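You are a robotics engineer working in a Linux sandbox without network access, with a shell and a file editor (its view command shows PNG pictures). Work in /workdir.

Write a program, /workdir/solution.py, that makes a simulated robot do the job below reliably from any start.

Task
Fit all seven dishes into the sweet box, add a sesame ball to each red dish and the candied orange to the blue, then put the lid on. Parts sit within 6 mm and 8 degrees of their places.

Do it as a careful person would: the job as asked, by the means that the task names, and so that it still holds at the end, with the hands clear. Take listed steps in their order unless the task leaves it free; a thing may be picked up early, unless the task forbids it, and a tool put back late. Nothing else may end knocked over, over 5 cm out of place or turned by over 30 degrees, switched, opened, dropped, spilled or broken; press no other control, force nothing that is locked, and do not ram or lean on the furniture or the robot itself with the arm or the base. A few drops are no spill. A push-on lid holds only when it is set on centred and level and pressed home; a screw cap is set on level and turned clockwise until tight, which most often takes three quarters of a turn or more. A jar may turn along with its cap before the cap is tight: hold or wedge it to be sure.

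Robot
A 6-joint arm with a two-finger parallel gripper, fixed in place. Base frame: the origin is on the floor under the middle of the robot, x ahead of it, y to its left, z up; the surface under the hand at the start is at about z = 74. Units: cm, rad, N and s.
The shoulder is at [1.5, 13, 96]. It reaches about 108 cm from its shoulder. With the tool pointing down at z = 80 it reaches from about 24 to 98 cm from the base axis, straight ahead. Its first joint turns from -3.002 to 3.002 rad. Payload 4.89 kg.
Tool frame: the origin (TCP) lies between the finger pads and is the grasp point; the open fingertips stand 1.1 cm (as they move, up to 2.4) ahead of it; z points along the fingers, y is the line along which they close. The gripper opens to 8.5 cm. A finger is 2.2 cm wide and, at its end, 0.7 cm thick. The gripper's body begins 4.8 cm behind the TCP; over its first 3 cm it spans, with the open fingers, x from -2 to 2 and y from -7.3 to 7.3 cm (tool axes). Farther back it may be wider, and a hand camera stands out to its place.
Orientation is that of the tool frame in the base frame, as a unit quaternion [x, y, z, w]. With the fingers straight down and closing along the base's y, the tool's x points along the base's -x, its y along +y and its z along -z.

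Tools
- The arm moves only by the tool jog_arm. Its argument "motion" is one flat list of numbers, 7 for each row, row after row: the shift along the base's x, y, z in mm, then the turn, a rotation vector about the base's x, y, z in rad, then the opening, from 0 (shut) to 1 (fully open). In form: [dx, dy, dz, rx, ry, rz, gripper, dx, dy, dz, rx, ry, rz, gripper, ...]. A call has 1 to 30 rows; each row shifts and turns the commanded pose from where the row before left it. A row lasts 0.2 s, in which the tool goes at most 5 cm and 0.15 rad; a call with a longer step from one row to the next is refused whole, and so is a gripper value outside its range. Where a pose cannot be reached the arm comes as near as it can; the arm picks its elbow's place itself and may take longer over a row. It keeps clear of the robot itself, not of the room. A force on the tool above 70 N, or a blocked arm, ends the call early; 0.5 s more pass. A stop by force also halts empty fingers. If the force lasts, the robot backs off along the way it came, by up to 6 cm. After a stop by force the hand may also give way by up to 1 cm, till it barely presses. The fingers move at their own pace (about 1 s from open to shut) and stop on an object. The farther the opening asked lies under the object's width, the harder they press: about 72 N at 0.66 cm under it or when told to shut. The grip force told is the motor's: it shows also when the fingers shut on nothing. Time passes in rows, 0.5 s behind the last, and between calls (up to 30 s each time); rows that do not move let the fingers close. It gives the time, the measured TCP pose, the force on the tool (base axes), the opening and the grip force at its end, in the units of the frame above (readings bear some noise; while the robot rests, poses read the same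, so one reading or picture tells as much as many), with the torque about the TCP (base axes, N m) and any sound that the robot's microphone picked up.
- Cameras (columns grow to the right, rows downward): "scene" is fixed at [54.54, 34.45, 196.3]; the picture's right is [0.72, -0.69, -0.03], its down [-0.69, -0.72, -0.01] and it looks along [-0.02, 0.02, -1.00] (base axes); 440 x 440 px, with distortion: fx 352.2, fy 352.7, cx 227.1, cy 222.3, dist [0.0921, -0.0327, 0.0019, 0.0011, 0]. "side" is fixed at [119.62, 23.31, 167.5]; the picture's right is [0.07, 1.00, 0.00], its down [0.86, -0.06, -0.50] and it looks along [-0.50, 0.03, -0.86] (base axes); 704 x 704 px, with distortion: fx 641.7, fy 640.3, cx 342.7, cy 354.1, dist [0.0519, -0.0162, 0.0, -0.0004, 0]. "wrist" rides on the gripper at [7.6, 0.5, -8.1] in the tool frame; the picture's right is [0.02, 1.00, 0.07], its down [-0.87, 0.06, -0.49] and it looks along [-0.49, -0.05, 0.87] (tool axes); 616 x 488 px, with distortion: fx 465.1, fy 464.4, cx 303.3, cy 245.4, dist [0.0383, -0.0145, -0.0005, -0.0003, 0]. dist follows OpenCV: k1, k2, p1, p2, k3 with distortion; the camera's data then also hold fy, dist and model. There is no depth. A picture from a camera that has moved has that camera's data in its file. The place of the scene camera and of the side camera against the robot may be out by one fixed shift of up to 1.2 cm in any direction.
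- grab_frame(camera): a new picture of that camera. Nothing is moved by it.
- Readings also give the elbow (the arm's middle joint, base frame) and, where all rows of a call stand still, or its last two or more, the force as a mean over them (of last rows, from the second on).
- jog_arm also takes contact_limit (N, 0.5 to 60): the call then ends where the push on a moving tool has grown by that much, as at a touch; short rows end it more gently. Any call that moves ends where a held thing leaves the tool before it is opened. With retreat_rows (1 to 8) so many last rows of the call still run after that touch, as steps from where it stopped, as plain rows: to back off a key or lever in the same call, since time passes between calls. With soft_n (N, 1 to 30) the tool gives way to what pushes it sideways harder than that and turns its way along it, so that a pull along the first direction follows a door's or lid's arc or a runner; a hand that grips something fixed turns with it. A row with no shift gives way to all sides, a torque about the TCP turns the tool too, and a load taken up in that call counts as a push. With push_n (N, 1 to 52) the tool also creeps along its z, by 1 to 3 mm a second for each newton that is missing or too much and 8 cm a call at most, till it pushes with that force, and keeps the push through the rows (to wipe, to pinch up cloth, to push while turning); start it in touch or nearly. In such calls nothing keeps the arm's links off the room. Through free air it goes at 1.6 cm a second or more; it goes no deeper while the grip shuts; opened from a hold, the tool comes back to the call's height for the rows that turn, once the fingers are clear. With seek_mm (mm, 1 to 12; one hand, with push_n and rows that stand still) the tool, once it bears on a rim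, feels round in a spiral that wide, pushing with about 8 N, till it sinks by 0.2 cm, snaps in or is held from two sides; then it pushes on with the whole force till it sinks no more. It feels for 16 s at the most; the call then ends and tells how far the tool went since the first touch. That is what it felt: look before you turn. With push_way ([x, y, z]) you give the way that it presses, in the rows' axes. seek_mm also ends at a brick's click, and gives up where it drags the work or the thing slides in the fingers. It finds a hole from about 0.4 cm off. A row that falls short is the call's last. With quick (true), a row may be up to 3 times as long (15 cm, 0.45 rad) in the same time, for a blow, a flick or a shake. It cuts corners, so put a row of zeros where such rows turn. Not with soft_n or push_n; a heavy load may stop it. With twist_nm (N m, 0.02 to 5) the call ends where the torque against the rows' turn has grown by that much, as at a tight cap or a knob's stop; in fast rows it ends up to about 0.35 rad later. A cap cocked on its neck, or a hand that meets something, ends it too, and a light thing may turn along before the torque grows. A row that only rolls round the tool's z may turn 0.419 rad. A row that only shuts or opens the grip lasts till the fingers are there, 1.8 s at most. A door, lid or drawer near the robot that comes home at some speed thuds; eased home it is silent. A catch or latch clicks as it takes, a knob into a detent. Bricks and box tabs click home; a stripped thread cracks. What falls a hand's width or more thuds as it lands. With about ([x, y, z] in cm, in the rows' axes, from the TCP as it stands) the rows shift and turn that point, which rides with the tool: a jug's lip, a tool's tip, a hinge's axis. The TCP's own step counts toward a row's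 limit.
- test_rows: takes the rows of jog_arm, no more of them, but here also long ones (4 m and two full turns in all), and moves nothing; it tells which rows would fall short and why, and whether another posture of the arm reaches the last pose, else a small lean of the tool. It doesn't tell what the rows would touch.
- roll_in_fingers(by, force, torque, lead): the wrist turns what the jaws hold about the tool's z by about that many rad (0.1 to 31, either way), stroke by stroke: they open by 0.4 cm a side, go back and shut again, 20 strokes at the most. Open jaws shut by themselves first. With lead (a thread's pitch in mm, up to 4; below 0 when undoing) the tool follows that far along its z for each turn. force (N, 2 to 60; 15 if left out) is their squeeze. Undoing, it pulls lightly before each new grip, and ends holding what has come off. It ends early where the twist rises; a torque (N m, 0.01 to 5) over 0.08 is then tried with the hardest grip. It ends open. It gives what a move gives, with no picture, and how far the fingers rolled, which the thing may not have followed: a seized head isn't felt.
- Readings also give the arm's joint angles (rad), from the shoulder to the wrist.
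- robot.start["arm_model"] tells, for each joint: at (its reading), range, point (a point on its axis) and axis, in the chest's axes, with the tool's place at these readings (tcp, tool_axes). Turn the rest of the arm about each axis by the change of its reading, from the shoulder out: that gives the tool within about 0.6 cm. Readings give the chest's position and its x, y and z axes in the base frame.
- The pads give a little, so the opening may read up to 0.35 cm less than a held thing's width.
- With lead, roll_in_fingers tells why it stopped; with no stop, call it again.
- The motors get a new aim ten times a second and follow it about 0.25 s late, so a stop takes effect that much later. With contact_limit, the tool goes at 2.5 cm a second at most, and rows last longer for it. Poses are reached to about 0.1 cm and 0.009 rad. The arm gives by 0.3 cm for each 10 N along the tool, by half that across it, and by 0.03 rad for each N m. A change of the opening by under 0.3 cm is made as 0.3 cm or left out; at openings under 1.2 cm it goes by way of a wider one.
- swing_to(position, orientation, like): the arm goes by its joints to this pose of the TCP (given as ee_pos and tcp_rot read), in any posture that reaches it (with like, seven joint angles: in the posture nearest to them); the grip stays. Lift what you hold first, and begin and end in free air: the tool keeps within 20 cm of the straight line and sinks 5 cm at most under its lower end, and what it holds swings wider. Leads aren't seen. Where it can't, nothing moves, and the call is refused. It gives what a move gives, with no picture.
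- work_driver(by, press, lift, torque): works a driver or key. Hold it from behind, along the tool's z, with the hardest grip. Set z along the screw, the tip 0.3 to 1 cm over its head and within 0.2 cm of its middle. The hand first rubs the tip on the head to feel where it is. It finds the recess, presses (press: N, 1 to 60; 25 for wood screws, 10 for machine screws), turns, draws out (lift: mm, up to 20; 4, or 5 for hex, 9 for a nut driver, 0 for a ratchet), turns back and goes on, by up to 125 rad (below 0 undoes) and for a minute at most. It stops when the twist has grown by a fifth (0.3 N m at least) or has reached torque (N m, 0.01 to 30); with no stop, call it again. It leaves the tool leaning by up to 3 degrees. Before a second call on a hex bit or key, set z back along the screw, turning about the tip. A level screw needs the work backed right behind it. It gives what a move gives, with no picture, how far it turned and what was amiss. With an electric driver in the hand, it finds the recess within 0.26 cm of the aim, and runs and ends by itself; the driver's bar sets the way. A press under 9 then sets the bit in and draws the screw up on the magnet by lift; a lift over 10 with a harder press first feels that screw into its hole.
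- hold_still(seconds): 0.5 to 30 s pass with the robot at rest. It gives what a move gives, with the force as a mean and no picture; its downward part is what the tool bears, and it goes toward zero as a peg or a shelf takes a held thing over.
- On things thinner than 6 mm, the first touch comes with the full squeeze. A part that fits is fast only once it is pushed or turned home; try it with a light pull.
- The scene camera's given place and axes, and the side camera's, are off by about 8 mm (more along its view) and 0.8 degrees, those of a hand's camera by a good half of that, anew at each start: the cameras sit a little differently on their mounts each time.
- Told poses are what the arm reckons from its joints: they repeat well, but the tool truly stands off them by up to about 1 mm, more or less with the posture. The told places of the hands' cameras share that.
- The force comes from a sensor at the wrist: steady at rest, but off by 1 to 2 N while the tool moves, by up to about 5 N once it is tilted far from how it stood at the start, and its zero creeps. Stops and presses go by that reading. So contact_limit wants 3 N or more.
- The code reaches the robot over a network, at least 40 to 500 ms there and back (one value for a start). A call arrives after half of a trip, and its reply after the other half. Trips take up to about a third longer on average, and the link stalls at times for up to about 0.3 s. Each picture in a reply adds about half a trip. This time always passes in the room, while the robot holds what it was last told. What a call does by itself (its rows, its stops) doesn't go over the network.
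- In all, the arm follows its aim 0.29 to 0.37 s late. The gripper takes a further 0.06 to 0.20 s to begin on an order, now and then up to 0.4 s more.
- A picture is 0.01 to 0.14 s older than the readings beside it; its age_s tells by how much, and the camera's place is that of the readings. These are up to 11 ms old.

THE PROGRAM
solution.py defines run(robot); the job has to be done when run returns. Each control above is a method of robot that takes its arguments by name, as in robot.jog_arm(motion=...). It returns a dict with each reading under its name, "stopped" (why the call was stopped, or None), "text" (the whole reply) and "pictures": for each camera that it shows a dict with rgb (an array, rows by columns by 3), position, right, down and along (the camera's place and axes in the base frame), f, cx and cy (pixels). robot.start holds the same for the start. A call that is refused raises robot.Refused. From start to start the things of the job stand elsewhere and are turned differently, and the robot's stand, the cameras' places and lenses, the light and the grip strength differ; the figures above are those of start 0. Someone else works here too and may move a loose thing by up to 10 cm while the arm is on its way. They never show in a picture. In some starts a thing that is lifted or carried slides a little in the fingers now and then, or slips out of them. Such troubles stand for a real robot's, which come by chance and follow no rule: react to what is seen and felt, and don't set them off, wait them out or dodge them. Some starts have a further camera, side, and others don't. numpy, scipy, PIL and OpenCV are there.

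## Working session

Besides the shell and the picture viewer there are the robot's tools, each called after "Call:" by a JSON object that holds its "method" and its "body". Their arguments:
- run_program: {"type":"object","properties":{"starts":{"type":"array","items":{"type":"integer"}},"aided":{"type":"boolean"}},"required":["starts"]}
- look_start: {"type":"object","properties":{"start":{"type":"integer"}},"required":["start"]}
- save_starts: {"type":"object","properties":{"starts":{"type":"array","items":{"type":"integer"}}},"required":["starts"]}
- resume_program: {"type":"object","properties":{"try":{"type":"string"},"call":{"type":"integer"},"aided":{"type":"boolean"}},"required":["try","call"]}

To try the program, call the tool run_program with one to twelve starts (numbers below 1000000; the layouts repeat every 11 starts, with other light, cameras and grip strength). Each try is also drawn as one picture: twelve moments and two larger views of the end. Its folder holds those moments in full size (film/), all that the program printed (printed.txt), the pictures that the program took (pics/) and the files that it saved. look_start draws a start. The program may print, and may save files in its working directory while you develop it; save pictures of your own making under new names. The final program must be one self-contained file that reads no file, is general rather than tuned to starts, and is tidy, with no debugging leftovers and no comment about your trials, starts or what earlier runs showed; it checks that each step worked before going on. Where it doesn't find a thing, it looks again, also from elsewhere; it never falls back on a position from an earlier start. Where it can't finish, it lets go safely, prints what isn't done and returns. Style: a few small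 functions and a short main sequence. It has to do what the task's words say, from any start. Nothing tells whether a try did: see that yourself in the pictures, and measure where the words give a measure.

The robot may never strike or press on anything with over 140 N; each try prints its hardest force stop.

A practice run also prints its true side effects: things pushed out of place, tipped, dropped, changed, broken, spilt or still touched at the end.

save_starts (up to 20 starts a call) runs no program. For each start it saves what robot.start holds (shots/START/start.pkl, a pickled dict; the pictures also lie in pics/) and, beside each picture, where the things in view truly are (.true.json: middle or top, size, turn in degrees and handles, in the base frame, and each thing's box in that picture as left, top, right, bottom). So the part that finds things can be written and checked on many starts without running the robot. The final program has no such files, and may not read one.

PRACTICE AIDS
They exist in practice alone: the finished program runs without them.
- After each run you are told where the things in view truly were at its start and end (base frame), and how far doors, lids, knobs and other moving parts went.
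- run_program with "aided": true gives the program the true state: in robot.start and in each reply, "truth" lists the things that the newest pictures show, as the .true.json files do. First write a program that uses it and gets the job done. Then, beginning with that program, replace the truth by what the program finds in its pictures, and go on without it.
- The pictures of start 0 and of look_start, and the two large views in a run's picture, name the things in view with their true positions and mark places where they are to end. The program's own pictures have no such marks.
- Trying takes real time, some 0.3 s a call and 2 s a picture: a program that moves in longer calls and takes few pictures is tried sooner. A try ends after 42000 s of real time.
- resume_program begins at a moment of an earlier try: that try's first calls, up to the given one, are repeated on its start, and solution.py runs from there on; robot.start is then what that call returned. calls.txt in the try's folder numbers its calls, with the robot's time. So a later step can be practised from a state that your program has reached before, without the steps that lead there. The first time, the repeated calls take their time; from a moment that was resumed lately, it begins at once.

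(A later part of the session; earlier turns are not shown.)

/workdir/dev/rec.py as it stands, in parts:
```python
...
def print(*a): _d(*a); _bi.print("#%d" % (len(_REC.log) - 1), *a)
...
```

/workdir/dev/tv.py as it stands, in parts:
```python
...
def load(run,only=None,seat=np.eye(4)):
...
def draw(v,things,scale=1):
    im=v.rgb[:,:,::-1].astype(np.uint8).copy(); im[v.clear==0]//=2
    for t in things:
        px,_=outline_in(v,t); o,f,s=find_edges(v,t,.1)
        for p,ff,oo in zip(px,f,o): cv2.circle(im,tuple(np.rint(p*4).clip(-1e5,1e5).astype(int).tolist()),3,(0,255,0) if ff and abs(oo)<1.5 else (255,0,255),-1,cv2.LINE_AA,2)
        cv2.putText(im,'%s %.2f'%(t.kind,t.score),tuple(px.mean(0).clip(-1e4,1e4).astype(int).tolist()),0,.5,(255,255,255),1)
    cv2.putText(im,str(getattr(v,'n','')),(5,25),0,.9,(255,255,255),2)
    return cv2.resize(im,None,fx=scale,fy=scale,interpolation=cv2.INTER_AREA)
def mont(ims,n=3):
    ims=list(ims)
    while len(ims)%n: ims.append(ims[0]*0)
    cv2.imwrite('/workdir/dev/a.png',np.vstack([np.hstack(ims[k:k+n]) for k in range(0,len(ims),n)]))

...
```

```bash
cd /workdir && cat src/3_arm.py src/4_bench.py
```

```text
# ---------------------------------------------------------------- the arm

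UPPER_ARM, FOREARM, ARM_OFFSET, WRIST_LINK, HAND = 42.5, 39.2, 12.7, 10.0, 24.2
FULL_OPENING = 8.5
DOWN = turn(y=np.pi)


class Arm:
    """Moves the tool to poses, and keeps track of the pose that it was last told."""

    def __init__(self, robot):
        self.robot, self.reading = robot, robot.start
        self.shoulder = np.add(robot.start["chest position"], robot.start["arm_model"]["point"][0])
        self.aim, self.opening = self.tool, FULL_OPENING

    @property
    def tool(self):
        return frame(Rotation.from_quat(self.reading["tcp_rot"]).as_matrix(), self.reading["ee_pos"])

    @property
    def width(self):
        return self.reading["gripper_width"]

    def bearing(self, point):
        return np.arctan2(point[1] - self.shoulder[1], point[0] - self.shoulder[0])

    def posture(self, pose):
        """A tool pose as the arm's heading and stretch, the TCP's height and the wrist's angles."""
        x, y, _ = pose[:3, 3] - HAND * pose[:3, 2] - self.shoulder
        radius = np.sqrt(max(x * x + y * y - ARM_OFFSET ** 2, 1.0))
        heading = np.arctan2(y, x) - np.arctan2(ARM_OFFSET, radius)
        pitch, roll, spin = Rotation.from_matrix((turn(z=-heading) @ pose @ DOWN)[:3, :3]).as_euler("YXZ")
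        return np.array([heading, radius - WRIST_LINK * np.cos(pitch), pose[2, 3], pitch, roll, spin])

    def pose_of(self, posture):
        heading, stretch, height, pitch, roll, spin = posture
        axes = turn(z=heading) @ turn(y=pitch) @ turn(x=roll) @ turn(z=spin) @ DOWN
        wrist = self.shoulder + apply(turn(z=heading), (stretch + WRIST_LINK * np.cos(pitch), ARM_OFFSET, 0))
        return shift(*(wrist + HAND * axes[:3, 2])[:2], height) @ axes

    def reaches(self, *poses):
        for _, stretch, height, pitch, roll, spin in map(self.posture, poses):
            rise = height - self.shoulder[2] + HAND * np.cos(pitch) * np.cos(roll) + WRIST_LINK * np.sin(pitch)
            span = np.hypot(stretch, rise)
            if not (17 < span < UPPER_ARM + FOREARM - 0.4 and -0.9 < pitch < 0.6 and abs(roll) < 0.7 and abs(spin) < 2.97):
                return False
            bend = np.arccos((UPPER_ARM ** 2 + span ** 2 - FOREARM ** 2) / (2 * UPPER_ARM * span))
            if np.arctan2(stretch, rise) - bend < -0.22:  # the upper arm would lean back against the stand
                return False
        return True

    def follow(self, poses, **options):
        """One row for each pose. False if the arm ended short of the last."""
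        rows = []
        for before, after in zip([self.aim] + poses, poses):
            rows.append([*(10 * (after - before)[:3, 3]), *twist(before, after), self.opening / FULL_OPENING])
        for first in range(0, len(rows), 30):
            self.reading = self.robot.jog_arm(motion=np.ravel(rows[first:first + 30]).tolist(), **options)
            if self.reading["stopped"] or "out of reach" in self.reading["text"]:
                self.aim = self.tool
                self.rest()
                return False
        self.aim = poses[-1]
        return True

    def move(self, pose, step=2.0, **options):
        return self.follow(line(self.aim, pose, step), **options)

    def arc(self, start, end, count):
        """Poses round the base from start to end. The tool's lean spins with it, so a load stays level."""
        postures = np.linspace(self.posture(start), self.posture(end), count + 1)
        spins = np.exp(1j * postures[:, 5])
        leans = (postures[:, 4] + 1j * postures[:, 3]) / spins
        leans = np.linspace(leans[0], leans[-1], count + 1) * spins
        postures[:, 3], postures[:, 4] = leans.imag, leans.real
        return [self.pose_of(posture) for posture in postures]

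    def travel(self, pose, height, step=4.0):
        """Rises to at least `height`, swings round the base and comes down on the pose."""
        start, end = (shift(z=max(0, height - p[2, 3])) @ p for p in (self.aim, pose))
        rough = self.arc(start, end, 10)
        length = 10 * max(max(norm((b - a)[:3, 3]), 23 * norm((b - a)[:3, :3])) for a, b in zip(rough, rough[1:]))
        arc = self.arc(start, end, int(length / step) + 1)[1:]
        return self.follow(line(self.aim, start, step / 2) + arc + line(end, pose, step / 2))

    def grip(self, opening):
        self.opening = opening
        self.follow([self.aim])

    def squeezes(self, count):
        """Readings of the grip force, one after the other."""
        for _ in range(count):
            yield self.reading["gripper_force"]
            self.rest()

    def rest(self):
        """Lets the arm settle, and draws the reckoned aim toward the measured pose."""
        self.reading = self.robot.hold_still(seconds=0.5)
        self.aim = blend(self.aim, self.tool, 0.7)


# ---------------------------------------------------------------- what is where

@dataclass(frozen=True)
class Place:
    """Where a part belongs in the box; x and y are in cells."""
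    name: str
    kind: str
    x: float
    y: float
    yaw: float
    z: float = BOX_FLOOR


INRADIUS = 2 ** 0.5 - 1
TANGRAM = [  # in an order that leaves each dish a free wall to be held by
    Place("first red dish", "large", 0, 2 - 2 * INRADIUS, np.pi),
    Place("second red dish", "large", 2 - 2 * INRADIUS, 0, QUARTER),
    Place("inner small dish", "small", 0, INRADIUS - 1, 0),
    Place("blue dish", "square", -1, 0, QUARTER / 2),
    Place("slanted dish", "slanted", 0.5, -1.5, 0),
    Place("outer small dish", "small", INRADIUS - 2, 1, -QUARTER),
    Place("medium dish", "medium", -1 - INRADIUS, -1 - INRADIUS, 1.5 * QUARTER),
]
DISH_OF = {
    Place("first sesame ball", "ball", 0, -0.08, 0, DISH_FLOOR): TANGRAM[0],
    Place("second sesame ball", "ball", 0, -0.08, 0, DISH_FLOOR): TANGRAM[1],
    Place("candied orange", "orange", 0, 0, 0, DISH_FLOOR): TANGRAM[3],
}
CONTENTS, LID = TANGRAM + list(DISH_OF), Place("lid", "lid", 0, 0, 0)

ROUGH_TABLE = 74.0
SURVEY = [(42, 0), (45, 0.65), (68, 0.95), (68, 0.5), (95, 0.7), (96, 0.33),  # radius, angle from the box
          (96, 0), (96, -0.33), (95, -0.7), (68, -0.5), (68, -0.95), (45, -0.65)]
ORBIT = [(-2.6, 0.55, 1), (-1.3, 0.1, 1), (0, 0.6, 1), (1.2, 0.55, 1.2), (2.4, 0.1, 1)]
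CLOSE_UP = {"lid": 36, "box": 36, "large": 30, "medium": 26, "slanted": 26, "square": 24, "small": 24, "ball": 24, "orange": 24}


class Bench:
    """The table, the box and the things around it, as the cameras last showed them."""

    def __init__(self, robot):
        self.robot, self.arm = robot, Arm(robot)
        self.bracket = inv(self.arm.tool) @ self.grab("wrist").told
        self.seat, self.box = np.eye(4), Thing("box", shift(60, 0, ROUGH_TABLE), 1.05)
        self.loose, self.packed, self.ground = [], {}, []

    @property
    def table(self):
        return self.box.pose[2, 3]

    @property
    def size(self):
        return self.box.size

    @property
    def skyline(self):
        """The height of the tallest thing."""
        return self.table + (BOX_FLOOR + KNOB_TOP) * self.size

    def goal(self, place):
        base = self.box.pose
        if place in DISH_OF:
            base = levelled(self.packed[DISH_OF[place]].pose, self.table + BOX_FLOOR * self.size)
        position = np.array([place.x * CELL, place.y * CELL, place.z]) * self.size
        return Thing(place.kind, base @ shift(*position) @ turn(z=place.yaw), self.size)

    def missing(self):
        return [place for place in CONTENTS + [LID] if place not in self.packed]

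    def others(self, thing):
        return [other for other in (self.box, *self.loose, *self.packed.values()) if other is not thing]

    def grab(self, camera, seat=np.eye(4)):
        return View(self.robot.grab_frame(camera=camera)["pictures"][camera], seat)

    def picture(self):
        self.arm.rest()
        return self.grab("wrist", self.seat).without(apply(self.arm.tool, finger_blocks(self.arm.width)))

    def look_at(self, point, distance, heading=0.0, lean=0.15):
        """A wrist picture with the point above the fingers, taken as nearly as asked."""
        eye, height = self.bracket @ turn(x=0.1), self.skyline + 5
        options = product((0, 0.15, -0.15, 0.3, -0.3, 0.45, -0.45, 0.6, 0.75), (0, 0.5, -0.5, 1, -1, 2, -2), (1, 0.85, 0.7))
        for more_lean, more_heading, nearer in sorted(options, key=lambda o: abs(o[0]) + abs(o[1]) / 2 - o[2]):
            sight = turn(z=self.arm.bearing(point) + heading + more_heading) @ turn(y=-lean - more_lean) @ DOWN
            pose = shift(*point) @ sight @ turn(z=QUARTER) @ shift(z=-distance * nearer) @ inv(eye)
            pose = shift(z=max(0, height - pose[2, 3])) @ pose
            if self.arm.reaches(pose):
                self.arm.travel(self.arm.pose_of(self.arm.posture(pose)), height)
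                break
        return self.picture()

    def look_around(self, thing):
        return [self.look_at(thing.middle, CLOSE_UP[thing.kind] * far, heading, lean) for heading, lean, far in ORBIT]

    def overview(self, heading=0.0):
        """Wrist pictures that cover the table to both sides of the box."""
        for radius, angle in SURVEY:
            point = apply(shift(*self.arm.shoulder[:2]) @ turn(z=self.arm.bearing(self.box.middle) + angle), (radius, 0, self.table))
            yield self.look_at(point, 46, heading)

    def search(self, kind):
        """Wrist pictures of where the scene camera suspects a thing, then of the whole table from two sides."""
        scene = self.grab("scene")
        hints = [hint for q in np.arange(0.88, 1.15, 0.03) for hint in candidates(scene, [kind], self.table, self.size * q, 1)]
        yield self.look_at(max(hints, key=lambda hint: hint.score).middle, 44)
        yield from chain(self.overview(), self.overview(2.2))

    def find_box(self):
        """Finds the box and measures by it the table's height, the size of things and the camera's seat."""
        for view in self.search("box"):
            guesses = [candidates(view, ["box"], self.table, self.size * q, 1)[0] for q in np.arange(0.86, 1.17, 0.02)]
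            guess = max(guesses, key=lambda guess: guess.score)
            if guess.score > 0.35:
                views = [view] + self.look_around(guess)
                if self.adopt(calibrate([(guess, views)], (2,) + FAR)):
                    return views
        raise Stuck("the box is nowhere to be seen")

    def adopt(self, sightings):
        """Takes over a calibration if it fits its pictures."""
        fits = np.mean([agreement(*pair)[0] for pair in sightings]) > 0.8
        if fits:
            self.seat, self.box = sightings[0][0].seat, sightings[0][1]
        return fits

    def take_stock(self):
        box_views = self.find_box()
        for view in chain(box_views[:1], self.overview()):
            self.notice(view)
        gauges = [thing for thing in self.loose if thing.kind in ("large", "medium", "square", "slanted")]
        if gauges:
            dish = min(gauges, key=lambda thing: abs(norm(thing.middle[:2]) - 66))
            self.adopt(calibrate([(self.box, box_views), (dish, self.look_around(dish))], NEAR))

    def notice(self, view):
        """Brings the list of the things on the table up to date with a picture."""
        guesses = [guess for kinds in (["lid"], DISHES, SWEETS) for guess in candidates(view, kinds, self.table, self.size, 5)]
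        seen = []
        for guess in sorted(guesses, key=lambda guess: list(CLOSE_UP).index(guess.kind)):
            if guess.score > 0.45 and all(other.outside(guess.middle) > 0.5 for other in [self.box] + seen):
                seen += filter(None, [confirm([view], guess)])
        unseen = [old for old in self.loose if all(new.outside(old.middle) > 0.5 for new in seen)]
        wanted, self.loose = Counter(place.kind for place in self.missing()), []
        for thing in seen + sorted(unseen, key=lambda old: agreement(view, old)[1]):
            if wanted[thing.kind] > 0:
                wanted[thing.kind] -= 1
                self.loose.append(thing)
        self.ground += [point for thing in [self.box] + seen for point in thing.foot()[:, :2]]

    def examine(self, kind, point, heading):
        """The loose thing of a kind near a point, however it lies, measured from two sides; or None."""
        views = [self.look_at(point, CLOSE_UP[kind], heading + side, 0.3) for side in (-1, 1)]
        for view in views:
            self.notice(view)
        for rise, view in product((0, BOX_FLOOR, 2, 3, 4, 5), views[::-1]):
            guesses = candidates(view, [kind], self.table + rise * self.size, self.size)
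            for guess in sorted(guesses, key=lambda guess: norm(guess.middle - point)):
                thing = confirm(views, guess, FREE) or confirm(views, guess, FREE, FAR)
                if thing and not any(other.kind == kind and norm(other.middle - thing.middle) < 1 for other in self.packed.values()):
                    if abs(thing.pose[2, 3] - self.table) < 0.4 and tilt_of(thing.pose) < 0.06:
                        thing = refine(views, thing.at(levelled(thing.pose, self.table)))
                    self.loose = [thing] + [other for other in self.loose if norm(other.middle - thing.middle) > 1.5]
                    return thing
        self.loose = [other for other in self.loose if other.kind != kind or norm(other.middle - point) > 1]
        return None

    def find(self, kind):
        """A loose thing of a kind. If none is where it was last seen, looks there from higher up, then all over."""
        wider_views = self.search(kind)
        for heading in (0, 1.5, -1.5) * 10:
            known = [thing.middle for thing in self.loose if thing.kind == kind]
            if not known and (view := next(wider_views, None)):
                self.notice(view)
                continue
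            point = max(known, key=lambda point: (self.box.outside(point) < 0, norm(point[:2])), default=self.box.middle)
            if thing := self.examine(kind, point, heading):
                return thing
            self.notice(self.look_at(point, 46, heading))
        raise Stuck(f"no {kind} part is to be seen")

    def filling(self, place, views):
        """The thing that the pictures show sitting in a place, or None."""
        goal = self.goal(place)
        guesses = chain([goal], (guess for view in views for guess in candidates(view, [goal.kind], goal.pose[2, 3], goal.size)))
        for thing in filter(None, (confirm(views, guess, SEATED, NEAR[1:]) for guess in guesses)):
            if place in DISH_OF and self.packed[DISH_OF[place]].outside(thing.middle) < -1.5:
                return thing
            thing = thing.turned_like(goal.pose)
            if norm(thing.middle - goal.middle) < 0.45 and norm(twist(goal.pose, thing.pose)) < 0.09:
                return thing
        return None

    def inspect(self):
        """Looks at the box from two sides to see which places are filled."""
        views = [self.look_at(self.box.middle, CLOSE_UP["box"], heading, 0.27) for heading in (1.2, -1.2)]
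        covered = any(thing.kind == "lid" and apart(thing.pose, self.box.pose) < 20 * self.size for thing in self.loose)
        if not covered:
            self.follow_box(views)
        for place in [LID] if covered else CONTENTS:
            self.packed.pop(place, None)
            if (place not in DISH_OF or DISH_OF[place] in self.packed) and (thing := self.filling(place, views)):
                self.packed[place] = thing
                self.loose = [other for other in self.loose if other.kind != thing.kind or apart(other.pose, thing.pose) > 3]

    def follow_box(self, views):
        """Measures anew where the box stands, in case it was moved."""
        for guess in chain([self.box], (candidates(view, ["box"], self.table, self.size, 1)[0] for view in views)):
            guess = guess.turned_like(self.box.pose)
            contents = [apply(guess.pose @ inv(self.box.pose), self.goal(place).corners()) for place in TANGRAM]
            if box := confirm([view.without(contents) for view in views], guess):
                _d("    box", box.pose[:2, 3], np.ravel([agreement(view.without(contents), box) for view in views]))  # DEBUG
                self.box = box.at(levelled(box.pose, self.table))
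                return
```

```bash
cd /workdir && cat src/5_handling.py src/6_main.py
```

```text
# ---------------------------------------------------------------- choosing a grasp

@dataclass(frozen=True)
class Hold:
    """How a kind of thing is held."""
    height: float   # of the pinched spot above its foot
    width: float    # between the pads
    bite: float     # how far the fingertips reach past that spot
    before: float   # room between the pads on the way to it
    after: float    # and on letting go


HOLD = dict.fromkeys(DISHES, Hold(DISH_TOP - 0.3, WALL_IN - WALL_OUT, 1.0, 1.5, 1.0)) | {
    "ball": Hold(BALL_TOP / 2, 2 * SWEET_RADIUS, 0.8, 1.5, 0.7),
    "orange": Hold(1.15, 2 * SWEET_RADIUS - 0.04, 0.4, 1.5, 0.32),
    "lid": Hold(KNOB_TOP - 0.6, KNOB_WIDTH, 1.0, 2.0, 2.0),
}
TILTS = (0, 0.15, -0.15, 0.3, -0.3, 0.45, -0.45, 0.6, -0.6, 0.72, -0.72)


def grasps(thing):
    """Tool poses in a thing's frame with their costs, cheapest first: across a dish's wall or the middle of the others."""
    hold, size, found = HOLD[thing.kind], thing.size, []
    stations = around((0, 0), 16)[:8]
    if thing.kind in DISHES:
        stations = along_sides(inset(OUTLINE[thing.kind], (WALL_IN + WALL_OUT) / 2), 0.5)
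    for (x, y, *normal), side, tilt in product(stations, (1, -1), TILTS):
        lever = abs(((x, y) - OUTLINE[thing.kind].mean(0)) @ (normal[1], -normal[0]))
        axes = turn(z=np.arctan2(normal[1], normal[0]) + side * QUARTER) @ DOWN @ turn(y=tilt)
        depth = hold.bite * (1 - 0.9 * abs(tilt)) * size - tip_reach(hold.width * size)
        if lever < 3:
            found.append((4 * abs(tilt) + 0.3 * lever, shift(x * size, y * size, hold.height * size) @ axes @ shift(z=depth)))
    return sorted(found, key=lambda option: option[0])


def hand_points(opening, camera):
    """Points on the fingers and on the housings to both sides of the gripper, in the tool frame."""
    half, tip = opening / 2, tip_reach(opening)
    finger = np.array([*product(np.linspace(-1.1, 1.1, 5), half + np.linspace(0, 0.72, 3), tip - np.arange(0, 3, 0.5)),
                       *((x, half + 1.13 + 0.12 * up, tip - up) for x in (-0.65, 0, 0.65) for up in np.arange(0.65, 4, 0.5))])
    housing = camera + np.array(list(product((-2, 2), repeat=3)))
    return np.vstack([finger, finger * (1, -1, 1), housing, housing * (-1, 1, 1)])


def strain(bench, thing, grasp, room, obstacles):
    """How awkward a grasp is where the thing stands; infinite if out of reach or blocked."""
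    tool = thing.pose @ grasp
    if not bench.arm.reaches(tool, shift(z=9) @ tool):
        return np.inf
    points = apply(tool, hand_points(HOLD[thing.kind].width * thing.size + room, bench.bracket[:3, 3]))
    gap = min(points[:, 2].min() - bench.table, *(other.gap(points) for other in [thing] + obstacles))
    return np.inf if gap < -0.05 else 12 * max(0, 0.55 - gap) ** 2 + 0.04 * bench.arm.posture(tool)[5] ** 2


def best_transfer(bench, thing, goal, obstacles):
    """The easiest (cost, grasp, goal) that suits the thing both where it is and at its goal."""
    hold, best = HOLD[thing.kind], (np.inf, None, None)
    for cost, grasp in grasps(thing):
        if cost < best[0] and (cost := cost + strain(bench, thing, grasp, hold.before, obstacles)) < best[0]:
            options = [(cost + strain(bench, end, grasp, hold.after, obstacles), grasp, end) for end in goal.twins()]
            best = min([best] + options, key=lambda option: option[0])
    return best


def free_spots(bench, thing):
    """The thing as it could be set down on the roomiest parts of the table within easy reach."""
    table = cv2.convexHull(np.float32(bench.ground))
    points = np.mgrid[-90:90:3.0, -90:90:3.0].reshape(2, -1).T
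    points = points[abs(norm(points - bench.arm.shoulder[:2], axis=1) - 64) < 19]
    room = np.min([[cv2.pointPolygonTest(table, tuple(point), True) + 5 for point in points],
                   *(other.outside(at_height(points, bench.table)) for other in bench.others(thing))], axis=0)
    for index, yaw in product(np.argsort(-room)[:4], (0, 0.8, -0.8, 1.6, -1.6, 2.4, -2.4, np.pi)):
        spot = thing.at(shift(*points[index], bench.table) @ turn(z=yaw_of(thing.pose) + yaw))
        if all(other.gap(spot.foot()) > 1.2 for other in bench.others(thing)):
            yield spot


def plan(bench, thing, place):
    """A grasp and a goal: the place itself or, where no upright grasp suits both ends, a spot to grasp it anew."""
    def is_direct(cost, grasp, _):
        return cost < np.inf and (thing.kind in ("ball", "lid") or tilt_of(grasp @ DOWN) < 0.2)

    goal, obstacles = bench.goal(place), bench.others(thing)
    best = best_transfer(bench, thing, goal, obstacles)
    if not is_direct(*best):
        for spot in free_spots(bench, thing):
            detour = best_transfer(bench, thing, spot, obstacles)
            if detour[0] < best[0] + 0.5 and is_direct(*best_transfer(bench, spot, goal, obstacles)):
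                return detour[1:]
    if best[0] == np.inf:
        raise Mishap("there is no way to take hold of it")
    return best[1:]


# ---------------------------------------------------------------- handling

IN_HAND = (0.06, 0.03, 0.15, 0.02, 0.012, 0.005)  # spreads of a held thing's pose, in the tool's axes
ARM_ERROR = (0.04, 0.04, 0.005, 1e-5, 1e-5, 0.001)


class Load:
    """A thing on its way from where it lies to a goal."""

    def __init__(self, bench, thing, grasp, goal):
        self.bench, self.arm, self.hold = bench, bench.arm, HOLD[thing.kind]
        self.thing, self.grasp, self.goal = thing, grasp, goal.pose
        self.held_width, self.drift = None, np.eye(4)

    @property
    def pose(self):
        return self.arm.tool @ inv(self.grasp)

    def is_held(self):
        if self.held_width is None:
            return False
        if self.thing.kind in SWEETS:
            return any(force > 0.35 for force in self.arm.squeezes(20))
        return self.arm.width > self.held_width / 2

    def check(self, worked, trouble):
        if not self.is_held():
            raise Mishap("it is not in the fingers")
        if not worked:
            raise Mishap(trouble)

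    def pick_up(self):
        arm, thing, width = self.arm, self.thing, self.hold.width * self.thing.size
        arm.opening = width + self.hold.before
        if not arm.travel(shift(z=4) @ thing.pose @ self.grasp, self.bench.skyline + 4):
            raise Mishap("the hand did not get to it")
        seen = refine([self.bench.picture()], thing, (0.1, 0.1, 0.01, 1e-5, 1e-5, 0.005))
        _d("    hover %.2f" % seen.score, (seen.pose - thing.pose)[:3, 3])  # DEBUG
        if seen.score < 0.7:
            raise Mishap("it is no longer where it was")
        arm.move(shift(z=3) @ seen.pose @ self.grasp)
        if not arm.move(seen.pose @ self.grasp, 0.5, contact_limit=5):
            raise Mishap("the fingers met something on their way down")
        self.pinch_gently(width) if thing.kind in SWEETS else arm.grip(0)
        arm.rest()
        self.held_width = arm.width
        _d("    grip", arm.width, arm.reading["gripper_force"], "%.2f" % width)  # DEBUG
        self.check(abs(arm.width - width) < 0.2 + 0.1 * width, "the fingers did not close on it as they should")

    def pinch_gently(self, width):
        """Closes on soft food till it just holds. Steps this fine have to go by way of a wider opening."""
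        for opening in np.arange(width + 0.2, width - 0.7, -0.03):
            self.arm.grip(opening + 0.36)
            self.arm.grip(opening)
            _d("      pinch %.2f" % opening, self.arm.width, self.arm.reading["gripper_force"])  # DEBUG
            if next(self.arm.squeezes(1)) > 0.15 and np.mean(list(self.arm.squeezes(4))) > 0.55:
                return

    def measure_in_hand(self, view):
        """Measures how the thing hangs in the fingers by now; it may have slid down."""
        pinch = self.arm.tool @ shift(z=1.8)
        fits = [refine([view], self.thing.at(shift(z=-slide) @ self.pose), IN_HAND, NEAR, pinch) for slide in (0, 0.35, 0.7, 1.05)]
        held = next(fit for fit in fits if fit.score >= max(fit.score for fit in fits) - 0.1)
        _e = inv(pinch) @ held.pose @ inv(self.pose) @ pinch  # DEBUG
        _d("    in hand", fits.index(held), np.array([f.score for f in fits]).round(2), _e[:3, 3], twist(np.eye(4), _e), _err(held))  # DEBUG
        self.check(held.score > 0.7, "it has shifted in the fingers")
        self.grasp = inv(held.pose) @ self.arm.tool

    def look(self):
        """Measures the thing in the fingers against the box or dish that is to take it."""
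        view, bench = self.bench.picture(), self.bench
        if self.thing.kind not in SWEETS:
            self.measure_in_hand(view)
        packed = list(bench.packed.values())
        taker = next((dish for dish in packed if dish.outside(self.goal[:3, 3]) < 0), bench.box)
        view = view.without(thing.corners() for thing in [self.thing.at(self.pose)] + packed * (taker is bench.box))
        seen = refine([view], taker, ARM_ERROR, NEAR[1:], self.goal)
        self.drift = seen.pose @ inv(taker.pose)
        _d("    drift", (self.drift @ self.goal - self.goal)[:3, 3], "%.4f  %.2f/%.2f" % (yaw_of(self.drift), *agreement(view, seen)))  # DEBUG
        self.check(seen.score > 0.35 or agreement(view, seen)[1] < 0.12, "the box is no longer as it was")

    def target(self, lift, aside=(0, 0)):
        return shift(*aside, lift) @ self.drift @ self.goal @ self.grasp

    def carry(self):
        lift = self.bench.skyline + 0.7 - self.goal[2, 3]
        self.check(self.arm.travel(self.target(lift), self.target(lift)[2, 3], 2.5), "the arm was stopped on its way")

    def ease_to(self, lift, aside=(0, 0), limit=5):
        """Moves to a height above the goal. False if it touches something first."""
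        arrived = self.arm.move(self.target(lift, aside), 0.4, contact_limit=limit)
        self.check(True, "")
        return arrived

    def touch_down(self, aside=(0, 0), limit=4):
        """Lowers the thing until it bears. False if it stops as high as the box's rim."""
        if self.ease_to(0.25, aside, limit):
            self.arm.move(self.target(-0.5, aside), 0.08, contact_limit=limit)
        _d("    down %.2f" % (self.pose - self.goal)[2, 3], self.arm.reading["ft_force"])  # DEBUG
        return (self.pose - self.goal)[2, 3] < 0.65 * (BOX_RIM - BOX_FLOOR) * self.thing.size

    def fit_dish(self):
        """Sinks the dish a little aside of its neighbours, closes up to them above the box's rim and sets it down."""
        size, foot = self.thing.size, self.thing.at(self.goal).foot()
        neighbours, rim = self.bench.packed.values(), (BOX_RIM - BOX_FLOOR) * size
        aside = max([(0, 0), *(0.6 * directions(16))],
                    key=lambda way: min((other.outside(foot + (*way, 0)).min() for other in neighbours), default=0))
        self.arm.move(self.target(BALL_TOP * size + 1.5, aside))
        self.check(self.ease_to(rim + 0.9, aside), "something is in its way")
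        for _ in range(3):
            self.ease_to(rim + 0.85, limit=8)
            self.look()
            self.ease_to(rim + 0.6, limit=8)
            if self.touch_down():
                return
        raise Mishap("it does not go down into its place")

    def lay_sweet(self):
        self.arm.move(self.target(DISH_TOP * self.thing.size + 0.5))
        self.look()
        self.ease_to(DISH_TOP * self.thing.size, limit=3)
        self.check(self.ease_to(0.15, limit=3) or (self.pose - self.goal)[2, 3] < 0.5, "something is in its way")

    def seat_lid(self):
        """Lowers the lid over the box and presses it home, feeling round if it comes down on the rim."""
        self.arm.move(self.target(LID_TOP * self.thing.size))
        self.look()
        for aside in [(0, 0), *(0.3 * directions(8))]:
            self.ease_to(2 * self.thing.size, aside)
            if self.touch_down(aside, limit=10):
                return
            self.ease_to(2 * self.thing.size, aside, limit=30)
        raise Mishap("it does not go down over the box")

    def set_down(self):
        self.carry()
        self.look()
        if self.bench.box.outside(self.goal[:3, 3]) > 0:
            self.check(self.stand(), "something is in its way")
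        elif self.thing.kind in DISHES:
            self.fit_dish()
        elif self.thing.kind in SWEETS:
            self.lay_sweet()
        else:
            self.seat_lid()

    def stand(self):
        return self.ease_to(0.1, limit=3) if self.thing.kind in SWEETS else self.touch_down()

    def put_back(self):
        """Returns a thing that is still held to the table."""
        if self.is_held() and norm((self.pose - self.thing.pose)[:3, 3]) > 1:
            from_table = abs(self.thing.pose[2, 3] - self.bench.table) < 0.2
            self.goal = (self.thing if from_table else next(free_spots(self.bench, self.thing), self.thing)).pose
            self.drift = np.eye(4)
            with suppress(Mishap):
                self.carry()
                self.stand()

    def let_go(self):
        """Opens just enough, draws the hand straight up and notes where the thing was left."""
        if self.held_width is not None:
            self.thing.pose = self.pose if self.is_held() else levelled(self.pose, self.bench.table)
            self.arm.grip((self.arm.opening or self.held_width) + self.hold.after)
        self.arm.move(shift(z=2.5) @ self.arm.aim, 0.6)
        self.arm.move(shift(z=max(0, self.bench.skyline + 4 - self.arm.aim[2, 3])) @ self.arm.aim)
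        self.arm.opening = FULL_OPENING


# ---------------------------------------------------------------- the job

ATTEMPTS = 8


def bring(bench, place):
    """Moves one fitting part to its place, or to a better spot on its way there."""
    thing = bench.find(place.kind)
    load = Load(bench, thing, *plan(bench, thing, place))
    _d(place.name, "at", thing.pose[:3, 3], "tilt %.2f" % tilt_of(load.grasp @ DOWN), "to", load.goal[:3, 3])  # DEBUG
    try:
        load.pick_up()
        load.set_down()
    except (Mishap, bench.robot.Refused):
        load.put_back()
        raise
    finally:
        load.let_go()


def pack(bench):
    """Fills the places in their order, looking at the box after each move."""
    attempts = Counter()
    while bench.missing():
        place = bench.missing()[0]
        attempts[place] += 1
        if attempts[place] > ATTEMPTS:
            raise Stuck(f"the {place.name} cannot be put in its place")
        try:
            bring(bench, place)
        except (Mishap, bench.robot.Refused) as trouble:
            print(f"{place.name}: {trouble}")
        _before = set(bench.packed)  # DEBUG
        bench.inspect()
        if _before - set(bench.packed): print("UNPACKED", [p.name for p in _before - set(bench.packed)])  # DEBUG
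        if place in bench.packed: _e = inv(bench.goal(place).pose) @ bench.packed[place].pose; _d("    placed", _e[:3, 3], "%.3f" % yaw_of(_e))  # DEBUG


def run(robot):
    bench = Bench(robot)
    try:
        bench.take_stock()
        _d("table %.2f size %.3f" % (bench.table, bench.size), len(bench.loose))  # DEBUG
        pack(bench)
        print("The box is packed and closed.")
    except (Stuck, robot.Refused) as trouble:
        print(f"Stopped, as {trouble}. Not done: {', '.join(place.name for place in bench.missing())}.")
```

```bash
cd /workdir && ls runs | tail -12 && cat runs/018_start124/printed.txt && head -60 runs/018_start124/debug.txt && cat dev/rec.py
```

```text
017_start104
017_start105
017_start107
017_start109
018_start102
018_start105
018_start121
018_start122
018_start124
018_start128
018_start130
018_start134
#88 first red dish: it is not in the fingers
#118    ['stopped in row 10: the held thing left the tool; the commanded pose is'] [91.69, 8.22, 86.15] 0.0
#122 first red dish: it is not in the fingers
#613 The box is packed and closed.
#71 table 73.52 size 1.016 11
#78 first red dish at [106.186   7.557  73.519] tilt 0.45 to [75.     0.    73.519]
#81     hover 1.00 [-0.006  0.009  0.002]
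#85     grip 0.0 71.2 0.31
#88 first red dish: it is not in the fingers
#109 first red dish at [97.033  3.989 73.519] tilt 0.00 to [66.77  45.412 74.251]
#113     hover 1.00 [ 0.071 -0.016  0.008]
#117     grip 0.34 85.1 0.31
#118    ['stopped in row 10: the held thing left the tool; the commanded pose is'] [91.69, 8.22, 86.15] 0.0
#122 first red dish: it is not in the fingers
#128     box [68.851 40.333] [1.    0.214 1.    0.218]
#134 first red dish at [94.272  1.18  73.519] tilt 0.00 to [66.748 45.441 74.251]
#137     hover 1.00 [0.035 0.076 0.002]
#141     grip 0.34 85.6 0.31
#145     in hand 1 [0.82 1.   1.   1.  ] [-0.042  0.008  0.353] [0.023 0.006 0.001] ERR [-0.05 -0.    0.09] tilt 1/2
#145     drift [ 0.026 -0.025  0.009] 0.0013  0.87/0.41
#150     in hand 0 [1.   1.   0.76 0.16] [-0.005  0.006 -0.009] [ 0.005 -0.001  0.   ] ERR [-0.06  0.05 -0.01] tilt 0/1
#150     drift [ 0.07  -0.001  0.   ] 0.0002  0.96/0.23
#153    touch [70.25, 43.91, 78.8] 0.3
#154     down 0.07 [-1.5, -0.3, 1.1]
#163     placed [-0.046  0.058 -0.008] -0.003
#169 second red dish at [87.504 -8.22  73.519] tilt 0.00 to [73.959 42.436 74.251]
#172     hover 1.00 [0.062 0.02  0.003]
#176     grip 0.34 85.1 0.31
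#179     in hand 0 [1.   1.   0.81 0.18] [-0.022 -0.001 -0.024] [ 0.014  0.002 -0.001] ERR [0.11 0.01 0.03] tilt 1/1
#179     drift [ 0.043 -0.04   0.001] 0.0000  0.97/0.32
#184     in hand 0 [1.   1.   0.78 0.18] [ 0.006  0.011 -0.011] [ 0.007 -0.002  0.   ] ERR [ 0.04  0.   -0.03] tilt 1/1
#184     drift [ 0.035 -0.105  0.001] 0.0004  1.00/0.19
#187    touch [72.93, 38.75, 78.33] 0.34
#188     down -0.02 [-0.7, -0.4, 0.6]
#197     box [68.862 40.331] [1.    0.21  1.    0.222]
#197     placed [-0.074  0.113 -0.002] -0.002
#203 inner small dish at [41.001 59.031 73.519] tilt 0.00 to [69.914 37.777 74.251]
#206     hover 1.00 [-0.001  0.022  0.002]
#210     grip 0.34 84.8 0.31
#213     in hand 1 [0.85 0.92 0.96 0.72] [-0.062  0.066  0.169] [0.004 0.007 0.007] ERR [ 0.03  0.03 -0.09] tilt 1/1
#213     drift [ 0.01   0.003 -0.   ] -0.0001  0.99/0.47
#218     in hand 0 [0.96 0.94 0.87 0.81] [-0.001  0.01  -0.003] [-0.002  0.002  0.002] ERR [ 0.04 -0.01 -0.08] tilt 0/1
#218     drift [ 0.007  0.01  -0.001] -0.0007  1.00/0.36
#221    touch [68.21, 38.02, 78.46] 0.34
#222     down -0.08 [-1.0, 0.2, 1.2]
#231     box [68.869 40.314] [1.    0.226 1.    0.222]
#231     placed [-0.03   0.026 -0.003] 0.009
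#237 blue dish at [80.678 13.77  73.519] tilt 0.00 to [64.509 38.519 74.251]
#240     hover 1.00 [0.041 0.007 0.006]
#244     grip 0.34 85.4 0.31
#247     in hand 0 [1.   1.   0.98 0.1 ] [-0.013  0.047  0.015] [-0.011 -0.     0.006] ERR [ 0.07 -0.05  0.03] tilt 1/1
#247     drift [ 0.043 -0.001 -0.   ] -0.0003  1.00/0.46
#252     in hand 0 [1.  1.  1.  0.1] [0.008 0.008 0.007] [-0.004  0.001  0.001] ERR [0.05 0.03 0.01] tilt 1/1
#252     drift [ 0.038 -0.    -0.   ] -0.0001  0.99/0.34
#255    touch [61.82, 39.94, 78.39] 0.34
#256     down -0.01 [-1.1, 0.1, 0.2]
#265     box [68.856 40.308] [1.    0.226 1.    0.202]
#265     placed [ 0.009 -0.031 -0.   ] 0.003
#271 slanted dish at [90.277 26.565 73.519] tilt 0.00 to [73.726 34.664 74.251]
#274     hover 1.00 [0.038 0.006 0.002]
#278     grip 0.34 85.2 0.31
#281     in hand 0 [1.   1.   1.   0.02] [-0.032 -0.003 -0.011] [0.004 0.003 0.001] ERR [-0.03  0.06  0.03] tilt 1/1
#281     drift [-0.019  0.045 -0.   ] -0.0001  1.00/0.18
#286     in hand 0 [1. 1. 1. 0.] [ 0.013  0.004 -0.023] [ 0.002  0.    -0.   ] ERR [-0.02  0.07  0.05] tilt 0/1


import pickle as _pickle, traceback as _tb, time as _time
class _Rec:
    def __init__(s, robot):
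        s._r = robot; s.start = robot.start; s.Refused = robot.Refused; s.log = [("start", {}, robot.start)]
    def __getattr__(s, name):
        def call(**kw):
            r = getattr(s._r, name)(**kw)
            s.log.append((name, kw, {k: v for k, v in r.items() if k != "pictures"}))
            extra = [l for l in r["text"].split("\n") if l.startswith(("stopped", "out of", "sound", "heard")) or "thud" in l]
            if extra: (_d if "changed by as much" in extra[0] and len(extra) == 1 else print)("  ", [e[:70] for e in extra if "changed by as much" not in e] or "touch", r.get("ee_pos"), r.get("gripper_width"))
            return r
        return call
_run = run
import builtins as _bi
def _d(*a): _bi.print("#%d" % (len(_REC.log) - 1), *a, file=open("debug.txt", "a"))
def print(*a): _d(*a); _bi.print("#%d" % (len(_REC.log) - 1), *a)
def _err(t):
    T = [x for x in _REC.log[-1][2].get("truth") or [] if t.kind in x["name"]]
    if not T: return ""
    c = t.middle
    if len(OUTLINE[t.kind]) == 3: c = apply(t.pose, (0, T[0]["size"][1] / 2 + (WALL_OUT + OUTLINE[t.kind][0, 1]) * t.size, TOP[t.kind] / 2 * t.size))
    x = min(T, key=lambda x: norm(c - x["centre"]))
    return "ERR %s tilt %.0f/%s" % ((c - x["centre"]).round(2), np.degrees(tilt_of(t.pose)), x.get("tilt"))
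_init = Bench.__init__
def _keep(self, robot):
    global _B
    _B = self; _init(self, robot)
Bench.__init__ = _keep
def run(robot):
    global _REC
    _REC = _Rec(robot); np.set_printoptions(suppress=True, precision=3, linewidth=200)
    try: _run(_REC)
    except Exception: print(_tb.format_exc())
    _pickle.dump(_REC.log, open("log.pkl", "wb"))
    _pickle.dump(dict(seat=_B.seat, box=_B.box.pose, size=_B.size), open("state.pkl", "wb"))
```

```bash
cd /workdir && sed -n 70,100p runs/018_start124/calls.txt | cut -c1-260; for d in runs/018_*; do echo $d; cat $d/printed.txt | cut -c1-150; done; cat dev/tv.py; cat dev/ed.py
```

```text
70 114.9 s hold_still
71 115.0 s grab_frame
72 122.1 s jog_arm
73 123.5 s jog_arm
74 124.5 s hold_still
75 124.6 s grab_frame
76 128.5 s jog_arm
77 129.6 s hold_still
78 129.7 s grab_frame
79 134.6 s jog_arm
80 135.7 s hold_still
81 135.8 s grab_frame
82 136.9 s jog_arm
83 139.1 s jog_arm
84 140.5 s jog_arm
85 141.6 s hold_still
86 142.8 s jog_arm
87 144.6 s jog_arm
88 146.0 s jog_arm
89 150.6 s jog_arm
90 151.7 s hold_still
91 151.8 s grab_frame
92 157.0 s jog_arm
93 158.1 s hold_still
94 158.2 s grab_frame
95 163.1 s jog_arm
96 164.1 s hold_still
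97 164.2 s grab_frame
98 168.1 s jog_arm
99 169.2 s hold_still
100 169.3 s grab_frame
runs/018_start102
#568 The box is packed and closed.
runs/018_start105
#523 The box is packed and closed.
runs/018_start121
#528 The box is packed and closed.
runs/018_start122
#508 The box is packed and closed.
runs/018_start124
#88 first red dish: it is not in the fingers
#118    ['stopped in row 10: the held thing left the tool; the commanded pose is'] [91.69, 8.22, 86.15] 0.0
#122 first red dish: it is not in the fingers
#613 The box is packed and closed.
runs/018_start128
#281    ['stopped in row 16: the held thing left the tool; the commanded pose is'] [72.51, -3.64, 87.24] 0.0
#285 slanted dish: it is not in the fingers
#594 The box is packed and closed.
runs/018_start130
#152 inner small dish: it is no longer where it was
#515    ['stopped in row 15: the held thing left the tool; the commanded pose is'] [47.74, 61.39, 89.6] 0.0
#519 lid: it is not in the fingers
#557 The box is packed and closed.
runs/018_start134
#507 The box is packed and closed.
import pickle,json,time,glob,sys
for f in sorted(glob.glob('/workdir/src/*.py')): exec(compile(open(f).read(),f,'exec'))
np.set_printoptions(suppress=True,precision=3,linewidth=200)
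KN={'large dish':'large','medium dish':'medium','small dish':'small','square dish':'square','slanted dish':'slanted','sesame ball':'ball','candied orange':'orange','box lid':'lid','sweet box':'box'}
def truth(i):
    T={}
    for j in range(i%11,40,11):
        for f in glob.glob(f'/workdir/shots/{j}/pics/*.true.json'):
            for x in json.load(open(f))['things']: T[(x['name'],round(x['centre'][0]),round(x['centre'][1]))]=x
    T=list(T.values()); s=[x['size'][0] for x in T if x['name']=='box lid'][0]/21.13; z=T[0]['foot_top_z'][0]; out=[]
    for x in T:
        k=KN[x['name']]; P=shift(*x['centre'][:2],z)@turn(z=np.radians(x['yaw']))
        if len(OUTLINE[k])==3: P=P@shift(y=-x['size'][1]/2-WALL_OUT*s-OUTLINE[k][0,1]*s)
        if not any(o.kind==k and apart(o.pose,P)<1 for o in out): out.append(Thing(k,P,s))
    return out,z,s
def load(run,only=None,seat=np.eye(4)):
    log=pickle.load(open(f'/workdir/runs/{run}/log.pkl','rb')); views=[]; last=None
    files=iter(sorted(glob.glob(f'/workdir/runs/{run}/pics/*_wrist.png'),key=lambda f:int(f.split('/')[-1].split('_')[0]))[1:])
    for i,(name,kw,r) in enumerate(log):
        if 'ee_pos' in r: last=r
        if name=='grab_frame' and kw['camera']=='wrist':
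            f=next(files)[:-4]
            if only is not None and i not in only: continue
            p=json.load(open(f+'.json')); p['rgb']=cv2.imread(f+'.png')[:,:,::-1]
            v=View(p,seat); v.tool=frame(Rotation.from_quat(last['tcp_rot']).as_matrix(),last['ee_pos']); v.n=i; v.truth=r.get('truth'); v.reading=last
            v=v.without(apply(v.tool,finger_blocks(last['gripper_width'])))
            views.append(v)
    return log,views
def draw(v,things,scale=1):
    im=v.rgb[:,:,::-1].astype(np.uint8).copy(); im[v.clear==0]//=2
    for t in things:
        px,_=outline_in(v,t); o,f,s=find_edges(v,t,.1)
        for p,ff,oo in zip(px,f,o): cv2.circle(im,tuple(np.rint(p*4).clip(-1e5,1e5).astype(int).tolist()),3,(0,255,0) if ff and abs(oo)<1.5 else (255,0,255),-1,cv2.LINE_AA,2)
        cv2.putText(im,'%s %.2f'%(t.kind,t.score),tuple(px.mean(0).clip(-1e4,1e4).astype(int).tolist()),0,.5,(255,255,255),1)
    cv2.putText(im,str(getattr(v,'n','')),(5,25),0,.9,(255,255,255),2)
    return cv2.resize(im,None,fx=scale,fy=scale,interpolation=cv2.INTER_AREA)
def mont(ims,n=3):
    ims=list(ims)
    while len(ims)%n: ims.append(ims[0]*0)
    cv2.imwrite('/workdir/dev/a.png',np.vstack([np.hstack(ims[k:k+n]) for k in range(0,len(ims),n)]))

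class Done(BaseException): pass
class Replay:
    """Feeds a logged run back to the program (valid while the program makes the same calls)."""
    class Refused(Exception): pass
    def __init__(s,run,stop=10**9):
        s.full=pickle.load(open(f'/workdir/runs/{run}/log.pkl','rb')); s.start=s.full[0][2]; s.log=s.full[:1]; s.stop=stop
        s.files={c:iter(sorted(glob.glob(f'/workdir/runs/{run}/pics/*_{c}.png'),key=lambda f:int(f.split('/')[-1].split('_')[0]))[1:]) for c in ('wrist','scene')}
    def __getattr__(s,name):
        def call(**kw):
            if len(s.log)>=min(s.stop,len(s.full)): raise Done
            n,k,r=s.full[len(s.log)]
            if n!=name: print('diverged at',len(s.log),n,name); raise Done
            s.log.append((n,k,r))
            if n=='grab_frame':
                f=next(s.files[k['camera']])[:-4]; p=json.load(open(f+'.json')); p['rgb']=cv2.imread(f+'.png')[:,:,::-1]; r=dict(r,pictures={k['camera']:p})
            return r
        return call
def stock(run):
    global _REC
    _REC=Replay(run); b=Bench(_REC); b.take_stock(); return b
def state(run): return pickle.load(open(f'/workdir/runs/{run}/state.pkl','rb'))
def crop(v,t,R=7,N=260):
    c=v.project(t.middle); r=R*v.zoom(t.middle); k=N/2/r
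    M=np.array([[k,0,N/2-k*c[0]],[0,k,N/2-k*c[1]]]); im=cv2.warpAffine(v.rgb[:,:,::-1].astype(np.uint8),M,(N,N),flags=cv2.INTER_CUBIC)
    px,ac=outline_in(v,t); o,f,s=find_edges(v,t,.3 if t.kind in SWEETS else .1)
    for p,ff,oo,a in zip(px,f,o,ac):
        q=p*k+M[:,2]; cv2.circle(im,tuple(np.rint(q*4).clip(-1e5,1e5).astype(int).tolist()),3,(0,255,0) if ff and abs(oo)<1.2 else (255,0,0) if ff else (255,0,255),-1,cv2.LINE_AA,2)
    cv2.putText(im,str(getattr(v,'n','')),(3,14),0,.5,(255,255,255),1)
    return im

def _d(*a): print(*a)
def _err(t): return ''
def sub(f,*pairs):
    f='/workdir/src/'+f; s=open(f).read()
    for a,b in zip(pairs[::2],pairs[1::2]):
        assert s.count(a)==1,(s.count(a),a)
        s=s.replace(a,b)
    open(f,'w').write(s)
def between(f,a,b,new):
    f='/workdir/src/'+f; s=open(f).read(); i=s.index(a); j=s.index(b,i+1) if b else len(s)
    open(f,'w').write(s[:i]+new+s[j:])
```

```bash
cd /workdir/dev && cat > t30.py <<'E'
exec(open('tv.py').read())
log,views=load('018_start124',only=[78,81,91,94,97,100])
mont([draw(v,[],0.7) for v in views],3)
for i in range(80,89): print(i,log[i][0],log[i][2].get('ee_pos'),log[i][2].get('ft_force'),log[i][2].get('gripper_width'),log[i][2].get('stopped'))
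E
python3 t30.py
```

```text
80 hold_still [105.95, 11.22, 81.84] [-0.2, 0.0, 0.2] 1.75 None
81 grab_frame None None None None
82 jog_arm [105.96, 11.25, 80.96] [0.0, -0.3, 0.9] 1.75 None
83 jog_arm [105.96, 11.22, 77.93] [0.2, -0.5, 0.7] 1.75 None
84 jog_arm [105.96, 11.23, 77.92] [-0.1, -0.4, 0.6] 0.0 None
85 hold_still [105.96, 11.22, 77.93] [-0.2, -0.3, 0.8] 0.0 None
86 jog_arm [105.96, 11.22, 77.93] [0.0, -0.4, 0.6] 0.99 None
87 jog_arm [105.94, 11.24, 80.35] [0.2, 0.5, 0.1] 0.99 None
88 jog_arm [105.94, 11.33, 85.33] [0.1, 0.1, -0.1] 0.99 None
```

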